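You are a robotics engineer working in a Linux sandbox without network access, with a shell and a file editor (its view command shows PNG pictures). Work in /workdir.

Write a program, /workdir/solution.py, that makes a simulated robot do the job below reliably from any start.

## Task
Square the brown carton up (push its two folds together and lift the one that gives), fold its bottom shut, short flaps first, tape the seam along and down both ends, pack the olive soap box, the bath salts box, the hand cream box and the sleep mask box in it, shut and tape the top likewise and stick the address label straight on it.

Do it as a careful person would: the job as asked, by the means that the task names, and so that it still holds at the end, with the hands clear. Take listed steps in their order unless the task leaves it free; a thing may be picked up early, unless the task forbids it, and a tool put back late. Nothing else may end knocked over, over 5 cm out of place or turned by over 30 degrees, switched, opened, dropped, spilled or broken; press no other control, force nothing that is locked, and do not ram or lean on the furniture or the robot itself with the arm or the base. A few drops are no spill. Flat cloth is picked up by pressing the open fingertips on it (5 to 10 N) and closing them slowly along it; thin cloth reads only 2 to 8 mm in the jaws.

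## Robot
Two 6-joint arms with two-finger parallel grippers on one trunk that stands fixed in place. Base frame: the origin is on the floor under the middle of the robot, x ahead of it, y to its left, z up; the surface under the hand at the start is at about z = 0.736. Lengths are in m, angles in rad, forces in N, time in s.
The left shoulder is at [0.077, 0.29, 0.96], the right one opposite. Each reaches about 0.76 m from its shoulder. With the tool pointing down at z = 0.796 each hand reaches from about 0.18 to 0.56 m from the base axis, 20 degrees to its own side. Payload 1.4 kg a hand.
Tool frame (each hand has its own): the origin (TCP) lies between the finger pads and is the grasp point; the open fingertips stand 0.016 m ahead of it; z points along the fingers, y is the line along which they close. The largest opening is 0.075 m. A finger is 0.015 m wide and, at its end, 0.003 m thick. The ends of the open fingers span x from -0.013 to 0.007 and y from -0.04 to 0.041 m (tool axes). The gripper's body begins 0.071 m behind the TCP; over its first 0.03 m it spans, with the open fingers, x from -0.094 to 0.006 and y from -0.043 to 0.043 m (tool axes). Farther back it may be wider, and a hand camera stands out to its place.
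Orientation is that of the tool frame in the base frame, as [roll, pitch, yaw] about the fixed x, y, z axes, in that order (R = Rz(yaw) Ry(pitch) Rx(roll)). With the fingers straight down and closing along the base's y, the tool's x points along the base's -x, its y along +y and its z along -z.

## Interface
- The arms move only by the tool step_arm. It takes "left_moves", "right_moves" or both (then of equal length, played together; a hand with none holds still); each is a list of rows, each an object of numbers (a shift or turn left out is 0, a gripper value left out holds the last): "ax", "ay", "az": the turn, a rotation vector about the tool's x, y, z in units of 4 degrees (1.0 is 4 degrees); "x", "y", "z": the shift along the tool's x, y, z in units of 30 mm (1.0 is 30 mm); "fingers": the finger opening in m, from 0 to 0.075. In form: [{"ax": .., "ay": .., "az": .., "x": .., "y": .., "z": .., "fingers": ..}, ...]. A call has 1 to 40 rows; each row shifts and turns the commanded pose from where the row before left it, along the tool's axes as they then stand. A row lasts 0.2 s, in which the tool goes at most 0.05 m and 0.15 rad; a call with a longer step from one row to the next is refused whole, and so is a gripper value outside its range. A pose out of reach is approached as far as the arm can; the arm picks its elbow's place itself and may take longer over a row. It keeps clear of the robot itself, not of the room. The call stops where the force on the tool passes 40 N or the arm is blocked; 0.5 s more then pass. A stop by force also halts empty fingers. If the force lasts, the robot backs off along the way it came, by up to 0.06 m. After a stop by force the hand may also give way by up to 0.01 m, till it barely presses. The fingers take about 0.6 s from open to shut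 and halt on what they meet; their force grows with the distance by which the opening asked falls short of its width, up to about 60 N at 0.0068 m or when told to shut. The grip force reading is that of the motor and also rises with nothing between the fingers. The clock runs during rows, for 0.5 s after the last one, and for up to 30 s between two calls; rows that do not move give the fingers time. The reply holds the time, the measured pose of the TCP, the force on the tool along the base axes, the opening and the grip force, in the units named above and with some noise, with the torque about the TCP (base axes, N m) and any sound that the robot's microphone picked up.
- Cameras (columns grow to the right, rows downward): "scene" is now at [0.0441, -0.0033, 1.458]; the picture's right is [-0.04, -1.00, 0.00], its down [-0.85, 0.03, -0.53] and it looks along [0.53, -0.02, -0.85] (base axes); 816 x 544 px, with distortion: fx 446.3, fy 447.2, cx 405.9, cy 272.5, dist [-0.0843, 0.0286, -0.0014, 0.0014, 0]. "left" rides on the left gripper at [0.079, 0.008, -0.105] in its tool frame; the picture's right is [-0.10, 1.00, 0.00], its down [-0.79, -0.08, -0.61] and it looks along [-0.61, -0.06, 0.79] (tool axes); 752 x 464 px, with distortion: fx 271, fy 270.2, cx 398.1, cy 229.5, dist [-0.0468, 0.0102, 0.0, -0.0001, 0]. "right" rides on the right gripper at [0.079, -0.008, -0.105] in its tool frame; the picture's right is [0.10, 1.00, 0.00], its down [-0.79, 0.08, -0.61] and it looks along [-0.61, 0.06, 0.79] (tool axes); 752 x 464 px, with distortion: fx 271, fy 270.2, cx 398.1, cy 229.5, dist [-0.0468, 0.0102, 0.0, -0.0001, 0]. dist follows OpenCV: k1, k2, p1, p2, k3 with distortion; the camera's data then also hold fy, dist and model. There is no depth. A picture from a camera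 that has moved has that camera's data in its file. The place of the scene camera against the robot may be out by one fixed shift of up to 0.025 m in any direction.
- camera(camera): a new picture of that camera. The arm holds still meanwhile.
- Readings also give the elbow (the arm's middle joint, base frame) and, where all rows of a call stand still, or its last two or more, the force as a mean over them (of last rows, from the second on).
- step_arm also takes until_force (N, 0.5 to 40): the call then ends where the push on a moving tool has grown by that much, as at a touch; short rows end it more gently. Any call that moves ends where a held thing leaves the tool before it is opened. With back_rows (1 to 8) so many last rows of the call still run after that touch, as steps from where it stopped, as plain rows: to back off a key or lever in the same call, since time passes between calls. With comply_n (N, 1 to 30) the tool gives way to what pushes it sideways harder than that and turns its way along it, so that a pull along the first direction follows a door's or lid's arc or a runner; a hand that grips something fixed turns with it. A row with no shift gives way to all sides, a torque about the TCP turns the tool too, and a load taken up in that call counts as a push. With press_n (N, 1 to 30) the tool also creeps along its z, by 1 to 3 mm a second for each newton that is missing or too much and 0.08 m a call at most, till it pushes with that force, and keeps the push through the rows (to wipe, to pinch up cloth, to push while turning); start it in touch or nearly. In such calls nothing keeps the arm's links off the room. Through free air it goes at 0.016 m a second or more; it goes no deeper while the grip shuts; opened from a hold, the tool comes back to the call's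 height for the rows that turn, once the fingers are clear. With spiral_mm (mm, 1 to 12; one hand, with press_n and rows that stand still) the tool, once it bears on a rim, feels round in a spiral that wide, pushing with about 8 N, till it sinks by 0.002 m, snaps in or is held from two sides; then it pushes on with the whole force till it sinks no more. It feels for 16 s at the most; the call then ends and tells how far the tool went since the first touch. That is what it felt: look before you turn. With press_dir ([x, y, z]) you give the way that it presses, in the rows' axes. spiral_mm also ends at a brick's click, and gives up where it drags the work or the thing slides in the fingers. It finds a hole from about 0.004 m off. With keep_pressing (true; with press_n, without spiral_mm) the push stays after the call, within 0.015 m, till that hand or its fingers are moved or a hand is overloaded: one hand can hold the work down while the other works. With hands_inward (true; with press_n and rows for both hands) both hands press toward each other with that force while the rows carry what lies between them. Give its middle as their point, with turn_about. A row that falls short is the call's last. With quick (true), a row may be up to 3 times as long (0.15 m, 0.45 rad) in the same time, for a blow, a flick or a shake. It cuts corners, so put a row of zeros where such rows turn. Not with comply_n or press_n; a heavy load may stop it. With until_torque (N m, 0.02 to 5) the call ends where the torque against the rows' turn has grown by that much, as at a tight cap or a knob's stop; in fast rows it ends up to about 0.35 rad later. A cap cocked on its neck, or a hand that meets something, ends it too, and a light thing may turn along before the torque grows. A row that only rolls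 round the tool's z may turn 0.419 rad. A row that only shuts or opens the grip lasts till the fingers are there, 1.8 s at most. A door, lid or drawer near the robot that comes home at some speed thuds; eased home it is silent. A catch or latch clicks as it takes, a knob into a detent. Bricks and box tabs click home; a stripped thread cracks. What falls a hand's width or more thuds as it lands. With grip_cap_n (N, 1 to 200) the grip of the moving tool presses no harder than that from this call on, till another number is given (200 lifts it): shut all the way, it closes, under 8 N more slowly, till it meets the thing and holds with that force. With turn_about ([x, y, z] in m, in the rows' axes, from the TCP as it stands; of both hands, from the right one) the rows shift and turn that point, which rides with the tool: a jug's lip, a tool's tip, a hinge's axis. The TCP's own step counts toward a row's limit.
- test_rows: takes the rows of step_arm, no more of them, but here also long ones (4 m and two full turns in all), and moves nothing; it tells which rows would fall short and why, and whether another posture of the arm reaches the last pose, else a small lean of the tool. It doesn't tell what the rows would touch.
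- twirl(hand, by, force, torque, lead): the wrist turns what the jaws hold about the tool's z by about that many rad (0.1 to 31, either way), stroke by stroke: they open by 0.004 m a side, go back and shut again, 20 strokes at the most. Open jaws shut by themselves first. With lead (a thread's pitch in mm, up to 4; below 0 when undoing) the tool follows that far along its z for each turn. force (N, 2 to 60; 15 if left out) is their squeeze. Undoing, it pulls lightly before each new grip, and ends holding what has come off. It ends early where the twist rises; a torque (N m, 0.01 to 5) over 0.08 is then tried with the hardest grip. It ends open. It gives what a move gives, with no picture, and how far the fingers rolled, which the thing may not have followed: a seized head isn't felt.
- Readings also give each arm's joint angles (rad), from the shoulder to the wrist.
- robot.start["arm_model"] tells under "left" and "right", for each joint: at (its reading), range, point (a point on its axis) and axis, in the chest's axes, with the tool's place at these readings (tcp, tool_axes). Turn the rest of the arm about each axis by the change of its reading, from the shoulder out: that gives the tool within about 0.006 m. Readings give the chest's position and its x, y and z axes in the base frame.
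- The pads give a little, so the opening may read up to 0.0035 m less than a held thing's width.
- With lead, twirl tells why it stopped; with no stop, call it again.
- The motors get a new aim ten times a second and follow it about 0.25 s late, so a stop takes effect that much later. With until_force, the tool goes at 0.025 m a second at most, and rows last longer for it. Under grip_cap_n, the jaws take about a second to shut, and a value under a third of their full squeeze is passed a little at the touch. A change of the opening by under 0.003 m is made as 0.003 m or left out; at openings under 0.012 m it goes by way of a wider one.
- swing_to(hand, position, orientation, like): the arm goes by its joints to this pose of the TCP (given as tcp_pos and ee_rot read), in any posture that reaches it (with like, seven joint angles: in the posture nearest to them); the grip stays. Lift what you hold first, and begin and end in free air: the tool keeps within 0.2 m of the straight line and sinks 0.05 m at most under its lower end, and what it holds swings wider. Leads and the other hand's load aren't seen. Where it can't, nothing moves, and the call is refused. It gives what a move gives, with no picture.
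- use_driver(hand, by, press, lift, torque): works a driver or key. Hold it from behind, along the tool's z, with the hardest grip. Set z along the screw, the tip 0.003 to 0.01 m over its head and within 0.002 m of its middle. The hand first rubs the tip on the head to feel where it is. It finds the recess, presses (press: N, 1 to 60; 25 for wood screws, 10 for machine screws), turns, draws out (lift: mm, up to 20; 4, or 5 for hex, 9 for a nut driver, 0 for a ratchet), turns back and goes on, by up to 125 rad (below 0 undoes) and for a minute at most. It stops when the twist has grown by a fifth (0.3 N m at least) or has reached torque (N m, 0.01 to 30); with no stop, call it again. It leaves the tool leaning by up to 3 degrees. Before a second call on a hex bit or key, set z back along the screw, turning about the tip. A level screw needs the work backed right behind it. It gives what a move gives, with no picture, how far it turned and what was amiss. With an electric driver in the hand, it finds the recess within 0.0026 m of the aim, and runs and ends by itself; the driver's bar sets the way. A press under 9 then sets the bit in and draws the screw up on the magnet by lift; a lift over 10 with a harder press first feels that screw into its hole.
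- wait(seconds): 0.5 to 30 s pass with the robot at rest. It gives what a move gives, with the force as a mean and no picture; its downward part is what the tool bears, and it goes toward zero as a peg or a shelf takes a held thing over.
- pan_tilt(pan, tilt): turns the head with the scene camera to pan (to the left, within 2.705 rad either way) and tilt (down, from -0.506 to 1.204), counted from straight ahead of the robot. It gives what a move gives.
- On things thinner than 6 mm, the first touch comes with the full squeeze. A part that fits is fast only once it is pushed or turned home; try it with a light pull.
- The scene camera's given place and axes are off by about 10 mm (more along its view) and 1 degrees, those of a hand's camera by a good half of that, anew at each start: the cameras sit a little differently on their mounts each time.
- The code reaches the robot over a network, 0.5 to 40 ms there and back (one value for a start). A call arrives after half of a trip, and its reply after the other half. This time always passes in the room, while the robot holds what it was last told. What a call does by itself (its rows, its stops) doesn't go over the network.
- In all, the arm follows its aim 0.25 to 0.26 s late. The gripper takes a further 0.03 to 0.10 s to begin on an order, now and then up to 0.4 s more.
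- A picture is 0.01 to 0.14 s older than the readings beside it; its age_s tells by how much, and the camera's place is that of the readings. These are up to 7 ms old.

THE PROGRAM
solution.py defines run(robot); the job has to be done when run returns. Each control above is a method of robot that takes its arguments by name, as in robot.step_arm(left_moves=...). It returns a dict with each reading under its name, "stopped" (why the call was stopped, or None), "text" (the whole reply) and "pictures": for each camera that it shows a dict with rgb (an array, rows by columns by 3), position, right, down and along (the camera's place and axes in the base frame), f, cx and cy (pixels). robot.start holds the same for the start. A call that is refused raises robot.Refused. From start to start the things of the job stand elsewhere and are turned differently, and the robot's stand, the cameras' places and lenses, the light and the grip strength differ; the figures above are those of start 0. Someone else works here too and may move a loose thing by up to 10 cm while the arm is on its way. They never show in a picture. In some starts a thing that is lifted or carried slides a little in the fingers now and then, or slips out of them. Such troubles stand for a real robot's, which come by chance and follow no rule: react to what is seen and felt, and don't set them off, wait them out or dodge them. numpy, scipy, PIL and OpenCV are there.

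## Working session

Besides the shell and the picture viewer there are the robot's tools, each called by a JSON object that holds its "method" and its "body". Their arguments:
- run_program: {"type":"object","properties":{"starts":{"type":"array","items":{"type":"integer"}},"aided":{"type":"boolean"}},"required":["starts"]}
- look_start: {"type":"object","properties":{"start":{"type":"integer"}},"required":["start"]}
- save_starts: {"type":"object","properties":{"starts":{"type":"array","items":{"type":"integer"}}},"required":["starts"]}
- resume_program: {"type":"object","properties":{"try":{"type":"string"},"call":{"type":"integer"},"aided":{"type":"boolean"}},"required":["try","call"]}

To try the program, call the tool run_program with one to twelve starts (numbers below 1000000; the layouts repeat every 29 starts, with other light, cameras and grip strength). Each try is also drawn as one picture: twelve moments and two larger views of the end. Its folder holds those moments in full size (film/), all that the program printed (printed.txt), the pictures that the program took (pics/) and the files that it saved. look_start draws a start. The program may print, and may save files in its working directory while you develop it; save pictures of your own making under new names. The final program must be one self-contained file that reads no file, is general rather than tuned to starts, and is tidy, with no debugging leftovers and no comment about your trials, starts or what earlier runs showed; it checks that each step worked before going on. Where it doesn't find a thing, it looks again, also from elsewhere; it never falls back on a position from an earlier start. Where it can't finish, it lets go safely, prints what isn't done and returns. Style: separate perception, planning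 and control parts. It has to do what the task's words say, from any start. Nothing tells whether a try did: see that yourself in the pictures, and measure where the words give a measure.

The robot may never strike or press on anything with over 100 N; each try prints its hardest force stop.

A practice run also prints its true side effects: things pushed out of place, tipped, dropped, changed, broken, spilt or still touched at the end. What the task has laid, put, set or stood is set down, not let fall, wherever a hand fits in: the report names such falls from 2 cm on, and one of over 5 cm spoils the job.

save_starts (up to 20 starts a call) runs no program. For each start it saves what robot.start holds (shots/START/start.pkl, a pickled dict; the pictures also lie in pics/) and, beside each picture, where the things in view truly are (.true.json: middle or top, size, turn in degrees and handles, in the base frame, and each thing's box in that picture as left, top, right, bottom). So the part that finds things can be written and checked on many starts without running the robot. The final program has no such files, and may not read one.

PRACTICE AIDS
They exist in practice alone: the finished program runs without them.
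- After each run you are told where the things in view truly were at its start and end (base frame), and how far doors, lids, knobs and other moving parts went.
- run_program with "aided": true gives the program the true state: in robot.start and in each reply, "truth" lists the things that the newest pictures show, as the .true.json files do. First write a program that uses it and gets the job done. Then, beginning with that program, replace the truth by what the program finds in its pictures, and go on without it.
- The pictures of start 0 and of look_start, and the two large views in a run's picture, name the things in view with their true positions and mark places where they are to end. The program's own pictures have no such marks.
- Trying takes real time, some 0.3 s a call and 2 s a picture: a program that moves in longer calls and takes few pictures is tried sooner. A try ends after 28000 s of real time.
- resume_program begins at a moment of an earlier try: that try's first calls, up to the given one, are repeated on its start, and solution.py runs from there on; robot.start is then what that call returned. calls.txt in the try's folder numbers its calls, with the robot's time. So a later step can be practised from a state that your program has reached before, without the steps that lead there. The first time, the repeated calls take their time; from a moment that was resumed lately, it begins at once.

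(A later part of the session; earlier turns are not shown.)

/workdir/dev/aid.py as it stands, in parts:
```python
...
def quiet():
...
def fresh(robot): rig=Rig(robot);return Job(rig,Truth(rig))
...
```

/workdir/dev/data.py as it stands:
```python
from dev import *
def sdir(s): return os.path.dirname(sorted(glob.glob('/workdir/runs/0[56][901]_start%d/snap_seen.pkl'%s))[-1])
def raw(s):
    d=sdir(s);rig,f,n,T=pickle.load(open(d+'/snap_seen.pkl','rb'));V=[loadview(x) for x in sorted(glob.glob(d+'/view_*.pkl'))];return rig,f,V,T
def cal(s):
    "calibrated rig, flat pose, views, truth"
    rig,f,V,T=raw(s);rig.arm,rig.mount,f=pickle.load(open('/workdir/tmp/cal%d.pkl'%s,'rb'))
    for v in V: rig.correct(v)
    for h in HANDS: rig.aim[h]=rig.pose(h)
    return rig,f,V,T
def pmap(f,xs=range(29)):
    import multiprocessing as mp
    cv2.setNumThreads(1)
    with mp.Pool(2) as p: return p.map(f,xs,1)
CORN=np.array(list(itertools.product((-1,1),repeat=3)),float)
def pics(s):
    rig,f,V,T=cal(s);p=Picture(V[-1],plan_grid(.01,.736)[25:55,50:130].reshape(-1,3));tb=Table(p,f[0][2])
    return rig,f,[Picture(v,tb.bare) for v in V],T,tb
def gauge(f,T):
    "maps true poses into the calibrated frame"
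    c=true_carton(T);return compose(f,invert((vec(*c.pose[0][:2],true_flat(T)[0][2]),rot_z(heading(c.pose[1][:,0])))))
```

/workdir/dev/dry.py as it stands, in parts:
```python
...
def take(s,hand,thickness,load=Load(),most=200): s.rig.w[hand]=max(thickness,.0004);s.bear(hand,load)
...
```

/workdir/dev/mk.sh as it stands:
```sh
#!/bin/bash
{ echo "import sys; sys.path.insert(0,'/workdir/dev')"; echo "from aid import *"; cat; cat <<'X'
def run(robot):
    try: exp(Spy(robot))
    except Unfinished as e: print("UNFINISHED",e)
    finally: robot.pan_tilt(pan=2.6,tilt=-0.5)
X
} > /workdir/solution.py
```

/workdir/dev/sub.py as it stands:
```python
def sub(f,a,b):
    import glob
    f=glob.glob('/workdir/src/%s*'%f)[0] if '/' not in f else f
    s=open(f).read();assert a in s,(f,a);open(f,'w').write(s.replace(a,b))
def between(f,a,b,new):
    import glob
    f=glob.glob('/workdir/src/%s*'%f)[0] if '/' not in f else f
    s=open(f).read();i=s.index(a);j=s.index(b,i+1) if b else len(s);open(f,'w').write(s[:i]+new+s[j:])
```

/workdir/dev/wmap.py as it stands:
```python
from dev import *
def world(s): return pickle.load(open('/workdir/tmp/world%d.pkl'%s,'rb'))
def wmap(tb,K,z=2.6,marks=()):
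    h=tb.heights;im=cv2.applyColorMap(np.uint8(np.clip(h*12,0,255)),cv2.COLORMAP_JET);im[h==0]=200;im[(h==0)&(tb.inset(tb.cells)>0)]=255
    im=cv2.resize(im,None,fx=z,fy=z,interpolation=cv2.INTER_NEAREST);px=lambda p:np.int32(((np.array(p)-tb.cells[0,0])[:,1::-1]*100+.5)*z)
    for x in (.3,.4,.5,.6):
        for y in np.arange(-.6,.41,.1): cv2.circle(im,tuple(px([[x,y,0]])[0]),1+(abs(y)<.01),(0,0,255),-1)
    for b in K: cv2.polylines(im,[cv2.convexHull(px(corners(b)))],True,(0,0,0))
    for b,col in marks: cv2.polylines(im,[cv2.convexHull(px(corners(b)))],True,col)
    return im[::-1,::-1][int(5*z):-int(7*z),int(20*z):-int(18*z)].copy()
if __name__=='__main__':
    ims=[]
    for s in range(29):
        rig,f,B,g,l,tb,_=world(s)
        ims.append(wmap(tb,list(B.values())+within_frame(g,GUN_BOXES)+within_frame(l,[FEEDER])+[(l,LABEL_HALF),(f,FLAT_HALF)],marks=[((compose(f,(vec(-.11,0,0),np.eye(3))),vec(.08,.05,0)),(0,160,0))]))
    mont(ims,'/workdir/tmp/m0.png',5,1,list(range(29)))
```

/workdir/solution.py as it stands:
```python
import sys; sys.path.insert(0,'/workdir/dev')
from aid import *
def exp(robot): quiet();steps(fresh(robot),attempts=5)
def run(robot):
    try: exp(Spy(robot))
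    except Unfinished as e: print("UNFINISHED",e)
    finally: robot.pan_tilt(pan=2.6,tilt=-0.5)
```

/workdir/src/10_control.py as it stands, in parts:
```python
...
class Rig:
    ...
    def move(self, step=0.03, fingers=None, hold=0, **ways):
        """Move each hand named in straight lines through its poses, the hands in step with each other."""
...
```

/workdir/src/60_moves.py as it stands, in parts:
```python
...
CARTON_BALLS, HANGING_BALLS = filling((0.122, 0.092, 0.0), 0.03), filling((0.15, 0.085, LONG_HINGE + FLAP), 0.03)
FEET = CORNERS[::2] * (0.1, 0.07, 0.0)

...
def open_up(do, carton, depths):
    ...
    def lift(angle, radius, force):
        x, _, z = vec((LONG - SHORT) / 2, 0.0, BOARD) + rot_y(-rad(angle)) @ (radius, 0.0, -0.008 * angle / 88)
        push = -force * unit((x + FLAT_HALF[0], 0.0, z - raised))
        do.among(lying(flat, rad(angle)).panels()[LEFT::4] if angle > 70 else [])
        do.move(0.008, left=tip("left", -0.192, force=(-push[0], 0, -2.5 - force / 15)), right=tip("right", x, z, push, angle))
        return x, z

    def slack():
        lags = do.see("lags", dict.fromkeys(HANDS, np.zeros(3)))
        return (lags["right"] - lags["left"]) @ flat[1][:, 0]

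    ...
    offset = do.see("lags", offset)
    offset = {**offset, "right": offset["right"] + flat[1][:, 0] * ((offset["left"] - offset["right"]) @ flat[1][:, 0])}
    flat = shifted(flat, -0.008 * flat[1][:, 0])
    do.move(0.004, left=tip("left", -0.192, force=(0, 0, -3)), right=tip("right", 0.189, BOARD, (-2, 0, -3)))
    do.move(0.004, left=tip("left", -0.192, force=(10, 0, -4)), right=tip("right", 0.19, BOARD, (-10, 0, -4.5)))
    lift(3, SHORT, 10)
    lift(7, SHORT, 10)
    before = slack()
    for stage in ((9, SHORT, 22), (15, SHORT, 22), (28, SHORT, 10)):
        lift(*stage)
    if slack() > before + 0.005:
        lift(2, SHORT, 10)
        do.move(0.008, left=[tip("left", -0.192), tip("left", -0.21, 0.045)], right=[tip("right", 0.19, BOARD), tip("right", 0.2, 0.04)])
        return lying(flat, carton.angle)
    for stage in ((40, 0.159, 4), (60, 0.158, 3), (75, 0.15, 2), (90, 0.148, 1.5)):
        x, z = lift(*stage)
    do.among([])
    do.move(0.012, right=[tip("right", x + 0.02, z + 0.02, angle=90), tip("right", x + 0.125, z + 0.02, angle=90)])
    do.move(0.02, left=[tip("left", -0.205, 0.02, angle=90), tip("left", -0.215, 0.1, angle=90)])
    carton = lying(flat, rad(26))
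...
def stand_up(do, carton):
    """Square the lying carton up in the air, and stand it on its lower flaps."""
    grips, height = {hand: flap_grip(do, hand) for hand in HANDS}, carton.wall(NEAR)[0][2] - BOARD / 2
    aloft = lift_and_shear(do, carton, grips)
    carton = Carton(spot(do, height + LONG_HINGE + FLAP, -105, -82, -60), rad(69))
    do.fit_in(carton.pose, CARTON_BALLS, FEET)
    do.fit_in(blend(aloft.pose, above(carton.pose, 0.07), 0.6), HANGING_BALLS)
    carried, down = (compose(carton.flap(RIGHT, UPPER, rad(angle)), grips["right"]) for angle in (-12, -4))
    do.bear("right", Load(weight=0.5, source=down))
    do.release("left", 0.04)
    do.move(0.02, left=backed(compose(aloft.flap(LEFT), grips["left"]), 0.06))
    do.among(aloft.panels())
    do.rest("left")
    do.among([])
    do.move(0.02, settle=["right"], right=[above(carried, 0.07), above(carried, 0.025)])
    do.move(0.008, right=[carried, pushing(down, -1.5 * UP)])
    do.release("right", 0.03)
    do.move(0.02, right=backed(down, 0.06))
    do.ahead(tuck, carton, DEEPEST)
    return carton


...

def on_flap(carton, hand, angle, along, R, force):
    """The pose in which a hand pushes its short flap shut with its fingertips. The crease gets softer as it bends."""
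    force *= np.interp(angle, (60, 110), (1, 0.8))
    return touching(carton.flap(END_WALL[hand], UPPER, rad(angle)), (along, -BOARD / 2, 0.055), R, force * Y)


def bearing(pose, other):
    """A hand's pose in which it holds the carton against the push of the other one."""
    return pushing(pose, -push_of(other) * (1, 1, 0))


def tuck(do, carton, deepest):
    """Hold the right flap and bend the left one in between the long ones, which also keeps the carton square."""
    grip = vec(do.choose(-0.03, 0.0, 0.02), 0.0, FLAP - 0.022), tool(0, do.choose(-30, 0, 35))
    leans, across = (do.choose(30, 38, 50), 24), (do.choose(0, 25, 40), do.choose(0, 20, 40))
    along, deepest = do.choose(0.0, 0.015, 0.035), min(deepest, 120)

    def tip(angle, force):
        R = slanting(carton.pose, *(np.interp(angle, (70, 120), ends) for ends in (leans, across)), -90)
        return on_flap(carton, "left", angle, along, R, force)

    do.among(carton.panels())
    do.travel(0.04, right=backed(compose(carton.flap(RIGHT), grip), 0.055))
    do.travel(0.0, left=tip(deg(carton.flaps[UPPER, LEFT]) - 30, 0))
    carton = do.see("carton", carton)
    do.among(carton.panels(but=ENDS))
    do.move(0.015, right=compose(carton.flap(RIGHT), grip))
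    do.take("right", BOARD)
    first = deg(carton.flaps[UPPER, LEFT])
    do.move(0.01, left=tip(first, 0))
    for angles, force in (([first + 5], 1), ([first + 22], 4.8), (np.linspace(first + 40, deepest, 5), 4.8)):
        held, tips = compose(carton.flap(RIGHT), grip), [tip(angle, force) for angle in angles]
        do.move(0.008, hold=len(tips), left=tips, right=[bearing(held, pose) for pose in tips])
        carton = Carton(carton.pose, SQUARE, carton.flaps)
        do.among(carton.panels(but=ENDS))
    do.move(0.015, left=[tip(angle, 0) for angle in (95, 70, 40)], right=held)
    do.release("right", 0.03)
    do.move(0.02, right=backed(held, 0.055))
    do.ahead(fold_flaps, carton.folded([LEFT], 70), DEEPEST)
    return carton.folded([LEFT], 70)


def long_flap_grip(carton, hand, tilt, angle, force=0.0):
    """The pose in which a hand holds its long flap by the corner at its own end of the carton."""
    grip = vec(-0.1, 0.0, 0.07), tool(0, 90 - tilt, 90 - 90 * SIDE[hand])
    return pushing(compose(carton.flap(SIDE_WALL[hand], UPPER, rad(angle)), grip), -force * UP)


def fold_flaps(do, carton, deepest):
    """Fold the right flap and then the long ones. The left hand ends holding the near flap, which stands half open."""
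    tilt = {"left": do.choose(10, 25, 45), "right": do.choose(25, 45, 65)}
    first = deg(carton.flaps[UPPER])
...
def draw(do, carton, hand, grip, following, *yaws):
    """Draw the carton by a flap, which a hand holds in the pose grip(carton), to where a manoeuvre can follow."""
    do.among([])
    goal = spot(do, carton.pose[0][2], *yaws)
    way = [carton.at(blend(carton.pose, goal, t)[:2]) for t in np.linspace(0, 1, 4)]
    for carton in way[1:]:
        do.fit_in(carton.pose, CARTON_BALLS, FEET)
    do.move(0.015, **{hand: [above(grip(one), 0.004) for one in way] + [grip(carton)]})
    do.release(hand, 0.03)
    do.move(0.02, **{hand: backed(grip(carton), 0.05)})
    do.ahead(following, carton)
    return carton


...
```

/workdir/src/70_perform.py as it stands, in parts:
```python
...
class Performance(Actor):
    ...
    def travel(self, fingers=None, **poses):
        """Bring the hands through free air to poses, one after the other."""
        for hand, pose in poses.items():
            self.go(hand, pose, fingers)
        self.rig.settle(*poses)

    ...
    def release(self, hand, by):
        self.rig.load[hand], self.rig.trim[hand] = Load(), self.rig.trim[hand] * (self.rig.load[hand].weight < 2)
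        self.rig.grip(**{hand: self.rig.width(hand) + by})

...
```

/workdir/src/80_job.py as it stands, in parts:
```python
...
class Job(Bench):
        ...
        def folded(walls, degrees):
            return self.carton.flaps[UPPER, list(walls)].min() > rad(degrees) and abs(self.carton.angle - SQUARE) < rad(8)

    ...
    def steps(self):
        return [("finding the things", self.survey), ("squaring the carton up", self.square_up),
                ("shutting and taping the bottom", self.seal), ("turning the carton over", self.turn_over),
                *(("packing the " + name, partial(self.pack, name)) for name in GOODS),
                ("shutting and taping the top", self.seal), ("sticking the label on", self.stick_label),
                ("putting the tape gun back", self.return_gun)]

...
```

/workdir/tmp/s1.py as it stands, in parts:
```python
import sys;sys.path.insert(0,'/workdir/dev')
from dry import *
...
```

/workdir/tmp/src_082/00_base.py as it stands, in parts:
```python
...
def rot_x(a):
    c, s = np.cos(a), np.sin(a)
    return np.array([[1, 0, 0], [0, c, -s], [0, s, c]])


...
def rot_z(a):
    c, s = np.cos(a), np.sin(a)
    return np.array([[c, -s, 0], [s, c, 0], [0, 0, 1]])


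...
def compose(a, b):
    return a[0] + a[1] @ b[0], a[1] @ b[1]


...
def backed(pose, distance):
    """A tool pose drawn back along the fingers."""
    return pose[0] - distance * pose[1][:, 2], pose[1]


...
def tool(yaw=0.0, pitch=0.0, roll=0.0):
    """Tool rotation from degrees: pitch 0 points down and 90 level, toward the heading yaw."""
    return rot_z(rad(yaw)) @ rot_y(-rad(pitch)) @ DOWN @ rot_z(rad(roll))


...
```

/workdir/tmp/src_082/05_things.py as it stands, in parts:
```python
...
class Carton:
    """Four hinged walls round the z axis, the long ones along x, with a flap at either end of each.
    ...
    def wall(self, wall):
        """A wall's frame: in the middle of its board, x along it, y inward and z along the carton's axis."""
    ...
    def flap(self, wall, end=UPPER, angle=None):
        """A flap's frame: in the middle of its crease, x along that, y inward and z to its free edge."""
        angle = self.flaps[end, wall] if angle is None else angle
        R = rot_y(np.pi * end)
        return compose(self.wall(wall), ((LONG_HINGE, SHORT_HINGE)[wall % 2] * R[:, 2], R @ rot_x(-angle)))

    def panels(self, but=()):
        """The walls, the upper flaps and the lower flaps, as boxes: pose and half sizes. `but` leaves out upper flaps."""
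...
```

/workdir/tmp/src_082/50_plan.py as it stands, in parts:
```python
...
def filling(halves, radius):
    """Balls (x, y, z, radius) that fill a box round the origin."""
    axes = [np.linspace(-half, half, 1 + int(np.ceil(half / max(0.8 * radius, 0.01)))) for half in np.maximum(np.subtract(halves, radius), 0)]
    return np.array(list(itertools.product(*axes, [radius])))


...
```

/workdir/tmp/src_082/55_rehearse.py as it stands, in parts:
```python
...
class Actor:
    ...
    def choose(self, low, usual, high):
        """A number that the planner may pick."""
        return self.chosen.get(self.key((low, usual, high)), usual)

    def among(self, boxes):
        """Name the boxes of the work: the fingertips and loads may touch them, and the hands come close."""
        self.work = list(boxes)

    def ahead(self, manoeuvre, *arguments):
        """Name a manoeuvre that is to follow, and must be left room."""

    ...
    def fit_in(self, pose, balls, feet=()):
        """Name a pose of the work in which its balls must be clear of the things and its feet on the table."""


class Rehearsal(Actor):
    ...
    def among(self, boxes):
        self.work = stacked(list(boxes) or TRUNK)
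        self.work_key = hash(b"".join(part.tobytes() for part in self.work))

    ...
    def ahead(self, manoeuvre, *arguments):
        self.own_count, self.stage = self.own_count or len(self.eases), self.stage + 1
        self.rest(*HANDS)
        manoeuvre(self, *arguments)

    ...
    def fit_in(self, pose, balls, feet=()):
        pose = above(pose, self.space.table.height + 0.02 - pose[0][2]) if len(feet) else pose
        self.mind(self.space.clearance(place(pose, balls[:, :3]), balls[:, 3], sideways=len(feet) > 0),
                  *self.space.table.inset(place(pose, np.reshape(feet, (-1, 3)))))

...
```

```bash
cd /workdir && cat src/50_plan.py; cat dev/sub.py; cat dev/dry.py; grep -n "def filling" -A12 src/*.py | head -30; cat runs/083_start33/log.txt | cut -c1-200 | head -20;  cat runs/083_start37/log.txt | cut -c1-200 | head -12
```

```text
# ======================================================================================
# Planning: what is in the way, and ways round it
# ======================================================================================

TRUNK = [((vec(*middle), np.eye(3)), vec(*half)) for middle, half in (
    ((-0.1, 0.0, 0.6), (0.249, 0.512, 0.287)), ((-0.03, 0.0, 1.2), (0.072, 0.052, 0.3)), ((0.0, 0.0, 1.45), (0.112, 0.102, 0.102)))]
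GUARD = 0.018       # the robot keeps its commanded poses this far from its trunk and from each other


def box_gaps(boxes, centres):
    """The distance of each point from each box, below 0 inside; boxes by points."""
    middles, axes, halves = boxes
    beyond = np.abs((centres[None] - middles[:, None]) @ axes) - halves[:, None]
    return norm(np.maximum(beyond, 0), axis=2) + np.minimum(beyond.max(2), 0)


def filling(halves, radius):
    """Balls (x, y, z, radius) that fill a box round the origin."""
    axes = [np.linspace(-half, half, 1 + int(np.ceil(half / max(0.8 * radius, 0.01)))) for half in np.maximum(np.subtract(halves, radius), 0)]
    return np.array(list(itertools.product(*axes, [radius])))


def arms_apart(*postures):
    """By how much the two arms are farther apart than they must be."""
    return min((cdist(a[0], b[0]) - b[1] - a[1][:, None]).min() - least for a, b, least in zip(*postures, (0.008, GUARD)))


class Space:
    """The room that the arms have: between the table, the robot itself and the things, given as boxes."""

    def __init__(self, rig, table, boxes, **widths):
        self.arm, self.load, self.table, self.things, self.boxes = rig.arm, dict(rig.load), table, boxes, stacked(TRUNK + boxes)
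        self.columns = stacked(TRUNK + [(pose, half + (np.abs(pose[1][2]) > 0.7)) for pose, half in boxes])
        self.widths = {hand: max(widths.get(hand, 0.0), rig.width(hand)) for hand in HANDS}
        self.poses = {hand: rig.aim[hand][:2] for hand in HANDS}
        self.trunk, self.resting = stacked(TRUNK), {hand: self.posture(hand, rig.joints(hand)) for hand in HANDS}

    def posture(self, hand, q, width=None, load=None, push=np.zeros(3)):
        """An arm's balls, where they truly are and where the robot is told to have them."""
        arm, width, load = self.arm[hand], self.widths[hand] if width is None else width, load or self.load[hand]
        told = arm.to_reading(q) + (arm.strain(q, load, push) if push.any() else 0)
        return arm.balls(q, width, load), NOMINAL[hand].balls(told, width)

    def clearance(self, centres, radii, sideways=False):
        """The least distance of some balls to the things and the trunk."""
        return (np.minimum(self.table.clearance(centres), box_gaps(self.columns if sideways else self.boxes, centres).min(0)) - radii).min()

    def guard_room(self, hand, centres, radii):
        """How much farther than the robot demands an arm is from the trunk, and its hand from its own upper arm."""
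        shoulder = NOMINAL[hand].shoulder
        own = (cdist(centres[:-14], np.vstack([centres[-5:], shoulder, shoulder - 0.05 * UP])).min(1) - radii[:-14]).min() - 0.04
        return min(own, (box_gaps(self.trunk, centres) - radii).min()) - GUARD

    def gaps(self, hand, q):
        """The least distances of an arm to each of the things, and of what it carries to the table's edge."""
        (centres, radii), told = posture = self.posture(hand, q)
        return np.append((box_gaps(self.boxes, centres) - radii).min(1), [
            (self.table.clearance(centres) - radii).min(), (centres[:, 2] - radii).min() - self.table.height, self.guard_room(hand, *told),
            arms_apart(posture, self.resting[OTHER[hand]]), self.table.inset(centres[:1 + len(self.load[hand].balls)]).mean() if self.load[hand].weight else 1])

    def route(self, hand, start, goal, margin=0.02):
        """Joint angles to pass on the way from start to goal: over the things, else along two random trees; or None."""
        arm, gaps = self.arm[hand], partial(self.gaps, hand)
        ends = [(q, np.minimum(margin, gaps(q)) - 0.002) for q in (start, goal)]

        def reach(a, b):
            """How far it is free from a toward b, as a fraction."""
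            count = 1 + int(np.abs((b - a) * (1, 1, 1, 0.6, 0.5, 0.4)).max() / 0.035)
            for k in range(1, count + 1):
                q = a + (b - a) * k / count
                if (gaps(q) < np.minimum(*(least + 0.03 * norm(q - end) for end, least in ends)).clip(max=margin)).any():
                    return (k - 1) / count
            return 1.0

        for lifts in sorted(itertools.product((0.0, 0.06, 0.13, 0.2), repeat=2), key=sum):
            raised = [above(arm.forward(q), lift) for q, lift in zip((start, goal), lifts) if lift]
            way = [start, *map(arm.joints, raised), goal]
            if all(arm.slack(pose) > 0.02 for pose in raised) and all(reach(a, b) == 1 for a, b in zip(way, way[1:])):
                return way[1:]
        rng, trees = np.random.default_rng(0), [[[start]], [[goal]]]
        low, high = JOINT_MIN + arm.offset + 0.03, JOINT_MAX + arm.offset - 0.03
        low[2] = 0.45
        for attempt in range(600):
            target = np.clip(rng.normal(start + (goal - start) * rng.random(), 0.25 + attempt / 300), low, high)
            for tree in trees[::1 - 2 * (attempt % 2)]:
                branch = min(tree, key=lambda branch: norm(branch[-1] - target))
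                part = reach(branch[-1], target)
                if part == 0:
                    break
                target = branch[-1] + (target - branch[-1]) * part
                tree.append(branch + [target])
            if part == 1:
                stops = trees[0][-1] + trees[1][-1][-2::-1]
                stops = [a + (b - a) * t for a, b in zip(stops, stops[1:]) for t in (0, 1 / 3, 2 / 3)] + [goal]
                way = [0]
                while way[-1] < len(stops) - 1:
                    way.append(next((k for k in range(len(stops) - 1, way[-1] + 1, -1)
                                     if reach(stops[way[-1]], stops[k]) == 1), way[-1] + 1))
                return [stops[k] for k in way[1:]]
        return None

    def viewpoints(self, hand, target, count, distances=(0.28, 0.48), margin=0.06):
        """Joint angles, as unlike each other as can be, at which a hand's camera sees a point beside its own fingers."""
        rng, good = np.random.default_rng(1), []
        eye, along, down = vec(0.079, 0.008 * SIDE[hand], -0.105), vec(-0.61, -0.06 * SIDE[hand], 0.79), vec(-0.79, 0.0, -0.61)
        for tried in range(12000):
            R = tool(rng.uniform(-130, 130), rng.uniform(-10, 60), rng.uniform(-70, 70))
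            sight = R @ unit(along + rng.uniform(-0.5, -0.2) * down + rng.uniform(-0.4, 0.4) * Y)
            pose = holding(target - rng.uniform(*distances) * max(1, 0.75 + tried / 16000) * sight, R, eye)
            if sight[2] < -0.5 and self.arm[hand].slack(pose) > 0.12 and self.gaps(hand, self.arm[hand].joints(pose)).min() > margin:
                good.append(self.arm[hand].joints(pose))
            if len(good) > count * max(15 - tried / 400, 4):
                break
        chosen = good[:1]
        while len(chosen) < min(count, len(good)):
            chosen.append(good[cdist(good, chosen).min(1).argmax()])
        return chosen

    def free_places(self, wish, spread, balls, feet, margin):
        """Level poses on the table, the nearest to a wish first, in which a thing's balls are clear of the others."""
        for z in sorted(np.random.default_rng(2).normal(0, 1, (1500, 3)), key=norm):
            pose = wish[0] + (*(z[:2] * spread[:2]), 0.0), rot_z(z[2] * spread[2]) @ wish[1]
            if self.table.inset(place(pose, feet)).min() > 0.012 and self.clearance(place(pose, balls[:, :3]), balls[:, 3], True) > margin:
                yield pose
def sub(f,a,b):
    import glob
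    f=glob.glob('/workdir/src/%s*'%f)[0] if '/' not in f else f
    s=open(f).read();assert a in s,(f,a);open(f,'w').write(s.replace(a,b))
def between(f,a,b,new):
    import glob
    f=glob.glob('/workdir/src/%s*'%f)[0] if '/' not in f else f
    s=open(f).read();i=s.index(a);j=s.index(b,i+1) if b else len(s);open(f,'w').write(s[:i]+new+s[j:])
"kinematic dry run of the whole job: dry.py starts [first last]"
from feas import *
class FakeRig(Rig):
    def joints(s,h): return s.arm[h].joints(s.aim[h])
    def width(s,h): return s.w[h]
    def settle(s,*a,**k): s.t+=.7*bool(a)
    def steer(s,h): pass
    def follow(s,paths,fingers=None,hold=0,**k):
        s.t+=.5+.2*(hold+max(map(len,paths.values())))
        for h,p in paths.items(): s.aim[h]=p[-1]
        s.w.update(fingers or {})
class Echo:
    def __getattr__(s,n): return lambda e=None,*a:e
def take(s,hand,thickness,load=Load(),most=200): s.rig.w[hand]=max(thickness,.0004);s.bear(hand,load)
Performance.take=take
def find(J,name,finder,*places):
    J.rest();return {'carton':J.carton,'tape gun':J.gun,'label':J.label}.get(name) or J.goods.get(name) or finder.keywords['guess']
Bench.find=find;sol.tape_shares=lambda *a:[1]
LOG=[]
_perf=Job.perform;DONE=[];T0=[0]
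def perform(s,p):
    if p.ease()<.001 or VERB: LOG.append('%s%s %s [%.0fs]'%(p.manoeuvre.func.__name__,brief(result(p)),worst(p),time.process_time()-T0[0]))
    DONE.append(p.manoeuvre.func.__name__)
    try: return _perf(s,p)
    finally: T0[0]=time.process_time()
Job.perform=perform;Performance.let_go=lambda s:0
VERB='-v' in sys.argv
def job(s):
    rig,f,B,g,l,tb=W(s);rig.__class__=FakeRig;rig.t=0;rig.w=dict.fromkeys(HANDS,OPEN)
    J=Job(rig,Echo());J.table,J.carton,J.goods,J.gun,J.gun_home,J.label=tb,lying(f,rad(2)),B,g,g,l;return J
def from_run(run,tag):
    "a Job saved by a real run, on the fake rig"
    import types;m=sys.modules.setdefault('aid',types.ModuleType('aid'))
    if not hasattr(m,'Truth'): m.Truth=type('Truth',(),{})
    J=pickle.load(open(rundir(run)+'/job_%s.pkl'%tag,'rb'))[0];rig=J.rig;rig.w={h:rig.width(h) for h in HANDS};rig.__class__=FakeRig;rig.t=0;J.senses=Echo();return J
def at(s,a): J=job(s);J.__dict__.update(pickle.load(open('/workdir/tmp/dry%d_%d.pkl'%(s,a),'rb')));return J
def one(s):
    LOG.clear();DONE.clear();t=time.process_time();J=job(s);J.rest();end='ok'
    a,b=[int(x) for x in sys.argv[2:4]] if len(sys.argv)>3 else (1,99)
    if a>1: J.__dict__.update(pickle.load(open('/workdir/tmp/dry%d_%d.pkl'%(s,a),'rb')))
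    try:
        for i,(n,f) in list(enumerate(J.steps()))[a:b+1]:
            f();pickle.dump({k:v for k,v in J.__dict__.items() if k!='senses'},open('/workdir/tmp/dry%d_%d.pkl'%(s,i+1),'wb'))
    except Unfinished as e: end='FAIL %d %s: %s'%(i,n,e)
    print('%d %s sim %.0f cpu %.0f %s'%(s,end,J.rig.t,time.process_time()-t,' '.join('%s*%d'%(k,DONE.count(k)) for k in('move_gun','shift_flat','shift_open','shift_shut','move_box') if k in DONE))+''.join('\n    '+l for l in LOG),flush=True)
if __name__=='__main__': pmap(one,eval(sys.argv[1]))
src/50_plan.py:19:def filling(halves, radius):
src/50_plan.py-20-    """Balls (x, y, z, radius) that fill a box round the origin."""
src/50_plan.py-21-    axes = [np.linspace(-half, half, 1 + int(np.ceil(half / max(0.8 * radius, 0.01)))) for half in np.maximum(np.subtract(halves, radius), 0)]
src/50_plan.py-22-    return np.array(list(itertools.product(*axes, [radius])))
src/50_plan.py-23-
src/50_plan.py-24-
src/50_plan.py-25-def arms_apart(*postures):
src/50_plan.py-26-    """By how much the two arms are farther apart than they must be."""
src/50_plan.py-27-    return min((cdist(a[0], b[0]) - b[1] - a[1][:, None]).min() - least for a, b, least in zip(*postures, (0.008, GUARD)))
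src/50_plan.py-28-
src/50_plan.py-29-
src/50_plan.py-30-class Space:
src/50_plan.py-31-    """The room that the arms have: between the table, the robot itself and the things, given as boxes."""
== step 1 at call 54 t 101 cpu 15
> #54 move_box (0.38 0.21 -47) 
> #74 open_up (0.47 -0.25 -88) 
> #105 stand_up (0.40 -0.18 -95) 
#145 find carton d[0 -8 4] r[3 3 0] th68 up[0 -7 -2 1] lo[0 0 0 0] ERR d[2 1 -13] r[0 -6 0] th-0 up[0 -8 -1 8] lo[0 0 0 0] ag0.73
== step 2 at call 145 t 255 cpu 37
> #145 move_gun (0.46 -0.58 39) 
> #159 tuck (0.39 -0.18 -95) 
#166 carton d[-2 3 3] r[2 3 0] th69 up[2 -3 -5 -1] lo[0 0 0 0] ERR d[0 4 -10] r[1 -3 -1] th1 up[2 -5 -4 6] lo[-1 0 0 0] ag0.67
Trouble with shutting and taping the bottom: the flaps have sprung back.
> #201 shift_open (0.46 -0.22 -98) 
> #216 tuck (0.47 -0.20 -98) 
Trouble with shutting and taping the bottom: the flaps have sprung back.
> #258 shift_open (0.44 -0.19 -95) 
> #273 tuck (0.41 -0.18 -98) 
Trouble with shutting and taping the bottom: the flaps have sprung back.
> #314 shift_open (0.42 -0.17 -95) 
> #328 tuck (0.40 -0.16 -94) 
Trouble with shutting and taping the bottom: the flaps have sprung back.
> #372 shift_open (0.45 -0.18 -95) 
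== step 1 at call 54 t 104 cpu 15
> #54 move_gun (0.41 -0.59 32) 
#57 gun d[5 1 0] r[0 0 0] ERR d[10 1 0] r[0 0 1]
> #69 open_up (0.44 -0.26 -73) 
> #99 stand_up (0.43 -0.13 -88) 
#139 find carton d[-1 -12 7] r[2 3 4] th64 up[2 -3 -1 -6] lo[0 0 0 0] ERR d[4 3 -8] r[-1 -4 1] th-3 up[1 -4 1 2] lo[0 -1 0 0] ag0.68
== step 2 at call 139 t 267 cpu 43
> #139 tuck (0.42 -0.13 -84) 
#148 carton d[-5 2 3] r[2 2 -3] th69 up[4 -1 -3 -1] lo[0 0 0 0] ERR d[-1 5 -6] r[1 -2 -1] th2 up[4 -2 -2 6] lo[-1 0 0 0] ag0.76
  #153 heard: thud, thud
Trouble with shutting and taping the bottom: the flaps have sprung back.
#196 find box d[0 0 0] r[0 0 0] FAILED
```

```bash
cd /workdir && cp -r src tmp/src_083 && cat > tmp/e.py <<'E'
import sys;sys.path.insert(0,'/workdir/dev')
from sub import *
between('60','def tuck(','def long_flap_grip','''def tuck(do, carton, deepest):
    """Turn the carton square by its short flaps, and bend the left one in between the long ones, which keeps it so.

    The left hand begins that with the flap in its grip; then it opens, and pushes on with its outer finger."""
    grip = vec(do.choose(-0.03, 0.0, 0.02), 0.0, FLAP - 0.022), tool(0, do.choose(-30, 0, 35))
    along, across, share = do.choose(0.0, 0.015, 0.035), (do.choose(-10, 15, 35), do.choose(0, 20, 40)), do.choose(0.0, 0.5, 1.0)

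    def hands(carton, bend=0, force=0.0):
        first, opening = deg(carton.flaps[UPPER, LEFT]), BOARD if bend <= 12 else 0.036
        R = carton.wall(LEFT)[1] @ rot_x(rad(np.interp(bend, (0, 12, 60), (-first, -first - 12, 24))))
        R = R @ tool(0, -np.interp(bend, (12, 110), across), 180)
        left = on_flap(carton, "left", first + bend, along, R, force, TIP + opening / 2 * Y)
        return {"left": left, "right": bearing(compose(carton.flap(RIGHT), grip), left)}

    def ways(stages):
        return {hand: [stage[hand] for stage in stages] for hand in HANDS}

    do.among(carton.panels())
    do.travel(0.04, **{hand: backed(hands(carton)[hand], 0.055) for hand in reversed(HANDS)})
    carton = do.see("carton", carton)
    do.among(carton.panels(but=ENDS))
    do.move(0.015, **hands(carton))
    for hand in HANDS:
        do.take(hand, BOARD)
    turns = [Carton(compose(carton.pose, (np.zeros(3), rot_z(share * (carton.angle - angle)))), angle, carton.flaps)
             for angle in np.linspace(carton.angle, rad(91), 3)[1:]]
    carton = Carton(turns[-1].pose, SQUARE, carton.flaps)
    do.fit_in(carton.pose, CARTON_BALLS, FEET)
    do.among([])
    do.move(0.01, **ways([hands(one) for one in turns]))
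    do.among(carton.panels(but=ENDS))
    last = min(deepest, 120) - deg(carton.flaps[UPPER, LEFT])
    do.move(0.008, **hands(carton, 12, 2.5))
    do.move(0.012, {"left": 0.036}, **hands(carton, 20, 4))
    do.move(0.008, hold=5, **ways([hands(carton, bend, 4.8) for bend in np.linspace(36, last, 5)]))
    do.move(0.015, **ways([hands(carton, bend) for bend in (last - 25, 70, 40)]))
    do.release("right", 0.03)
    do.move(0.02, **{hand: backed(pose, 0.055) for hand, pose in hands(carton, 40).items()})
    do.ahead(fold_flaps, carton.folded([LEFT], 70), DEEPEST)
    return carton.folded([LEFT], 70)


''')
sub('60','def on_flap(carton, hand, angle, along, R, force):','def on_flap(carton, hand, angle, along, R, force, at=TIP):')
sub('60','0.055), R, force * Y)','0.055), R, force * Y, at)')
between('60','    for stage in ((9, SHORT, 22)','        lift(2, SHORT, 10)','''    for force in (22, 28, 33):
        for stage in ((9, SHORT, force), (15, SHORT, force), (28, SHORT, 10)):
            lift(*stage)
        if slack() < before + 0.005:
            break
        lift(9, SHORT, 10)
    else:
''')
sub('60','FEET = CORNERS','SKEWED_BALLS = filling((0.158, 0.092, 0.0), 0.03)\nFEET = CORNERS')
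sub('60','''rad(69))
    do.fit_in(carton.pose, CARTON_BALLS, FEET)''','''rad(67))
    do.fit_in(carton.pose, SKEWED_BALLS, FEET)''')
sub('60','''    for carton in way[1:]:
        do.fit_in(carton.pose, CARTON_BALLS, FEET)''','''    for carton in way[1:]:
        do.fit_in(carton.pose, CARTON_BALLS if carton.angle > rad(84) else SKEWED_BALLS, FEET)''')
E
python3 tmp/e.py; cat dev/feas.py; time python3 dev/dry.py "[3,14]" 1 2 -v
```

```text
from dev import *
import time
from data import pmap
from wmap import world,wmap
def W(s):
    rig,f,B,g,l,tb,_=world(s);rig.load={h:Load() for h in HANDS};return rig,f,B,g,l,tb
NAMES='J1 J2 J3 J4 J5 J6 reach things self table work'.split()
def worst(plan,n=2):
    "the tightest places of a plan"
    import traceback
    R=sol.Rehearsal;tags={};r0,m0=R.reach,R.mind
    def where(): return next(('%s:%d'%(fr.name,fr.lineno) for fr in traceback.extract_stack()[::-1] if '60_moves' in fr.filename and fr.name!='roll'),'')
    def reach(s,poses,parts=1): tags[len(s.eases)]=(where(),[h[0]+'.'+k for h in poses for k in NAMES]+['arms']);r0(s,poses,parts)
    def mind(s,*e): tags[len(s.eases)]=(where(),['fit']+['foot']*20);m0(s,*e)
    R.reach,R.mind=reach,mind
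    try: E=plan.rehearse().eases
    finally: R.reach,R.mind=r0,m0
    L=sorted((e.min(),tags[i][0]+' '+tags[i][1][e.argmin()]) for i,e in enumerate(E));o={}
    for e,t in L: o.setdefault(t,e)
    return ', '.join('%.0f %s'%(e*1000,t) for t,e in list(o.items())[:n] if e<.004 or t==L[0][1])
def xy(p): return '(%.2f %.2f %.0f)'%(*p[0][:2],deg(heading(p[1][:,0])))
def result(plan): return plan.manoeuvre(Rehearsal(plan.space,plan.chosen,plan.seen,plan.memory))
def solve(rig,tb,boxes,*ms,**k):
    t=time.process_time();p=best_plan(Space(rig,tb,boxes),ms,**k);p.t=time.process_time()-t;p.txt='%s [%.0fs]'%(worst(p),p.t);return p
def brief(r):
    try: return xy(r.pose if isinstance(r,Carton) else r[0] if isinstance(r[0],tuple) else r)
    except Exception: return ''
def pairs(plan,n=4):
    "the tightest ball-work pairs"
    R=sol.Rehearsal;r0=R.room;L={}
    def room(s,h,pose):
        o=r0(s,h,pose);c,r=o[1][0];k=len(s.loads[h].balls);g=box_gaps(s.work,c)-r
        for b,i in zip(*np.nonzero(g<.004)):
            i2=i-k
            if i2>=0 and not(i2<20 and FINGER_BALLS[i2%10,2]>-.02): L[int(i2),int(b)]=min(L.get((i2,b),1),g[b,i])
        return o
    R.room=room
    try: plan.rehearse()
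    finally: R.room=r0
    return ['ball%d box%d %.0f'%(*k,v*1000) for k,v in sorted(L.items(),key=lambda t:t[1])[:n]]
14 ok sim 307 cpu 16 move_gun*1
    open_up(0.41 -0.20 -92) 4 lift_and_shear:149 l.self [2s]
    stand_up(0.38 -0.14 -82) 3 lift_and_shear:149 l.self [7s]
    move_gun(0.45 -0.56 36) 12 lay_gun:368 r.table [0s]
    tuck(0.38 -0.14 -95) 11 bend:288 arms [3s]
    fold(0.43 -0.17 -54) 9 run_tape:440 r.work [2s]
    tape(0.43 -0.17 -54) 9 run_tape:440 r.work [0s]
3 ok sim 360 cpu 66 move_gun*1 move_box*2
    open_up(0.40 -0.34 -98) -2 lift_and_shear:149 l.self [5s]
    move_box(0.36 0.25 50) 12 put_box:579 l.things [50s]
    move_box(0.32 0.14 -98) 12 pick_box:555 l.reach [2s]
    stand_up(0.35 -0.14 -96) -2 lift_and_shear:149 l.self [0s]
    move_gun(0.46 -0.58 43) 12 lay_gun:368 r.table [0s]
    tuck(0.35 -0.14 -96) 6 fold_flaps:321 l.J5 [5s]
    fold(0.42 -0.16 -55) 6 fold_flaps:321 l.J5 [1s]
    tape(0.42 -0.16 -55) 9 run_tape:440 r.work [0s]
real	1m5.931s
user	1m22.138s
sys	0m0.121s
```

```bash
cd /workdir && dev/mk.sh <<'E'
def exp(robot):
    quiet();steps(fresh(robot),attempts=3)
E
```

```text
(no output)
```

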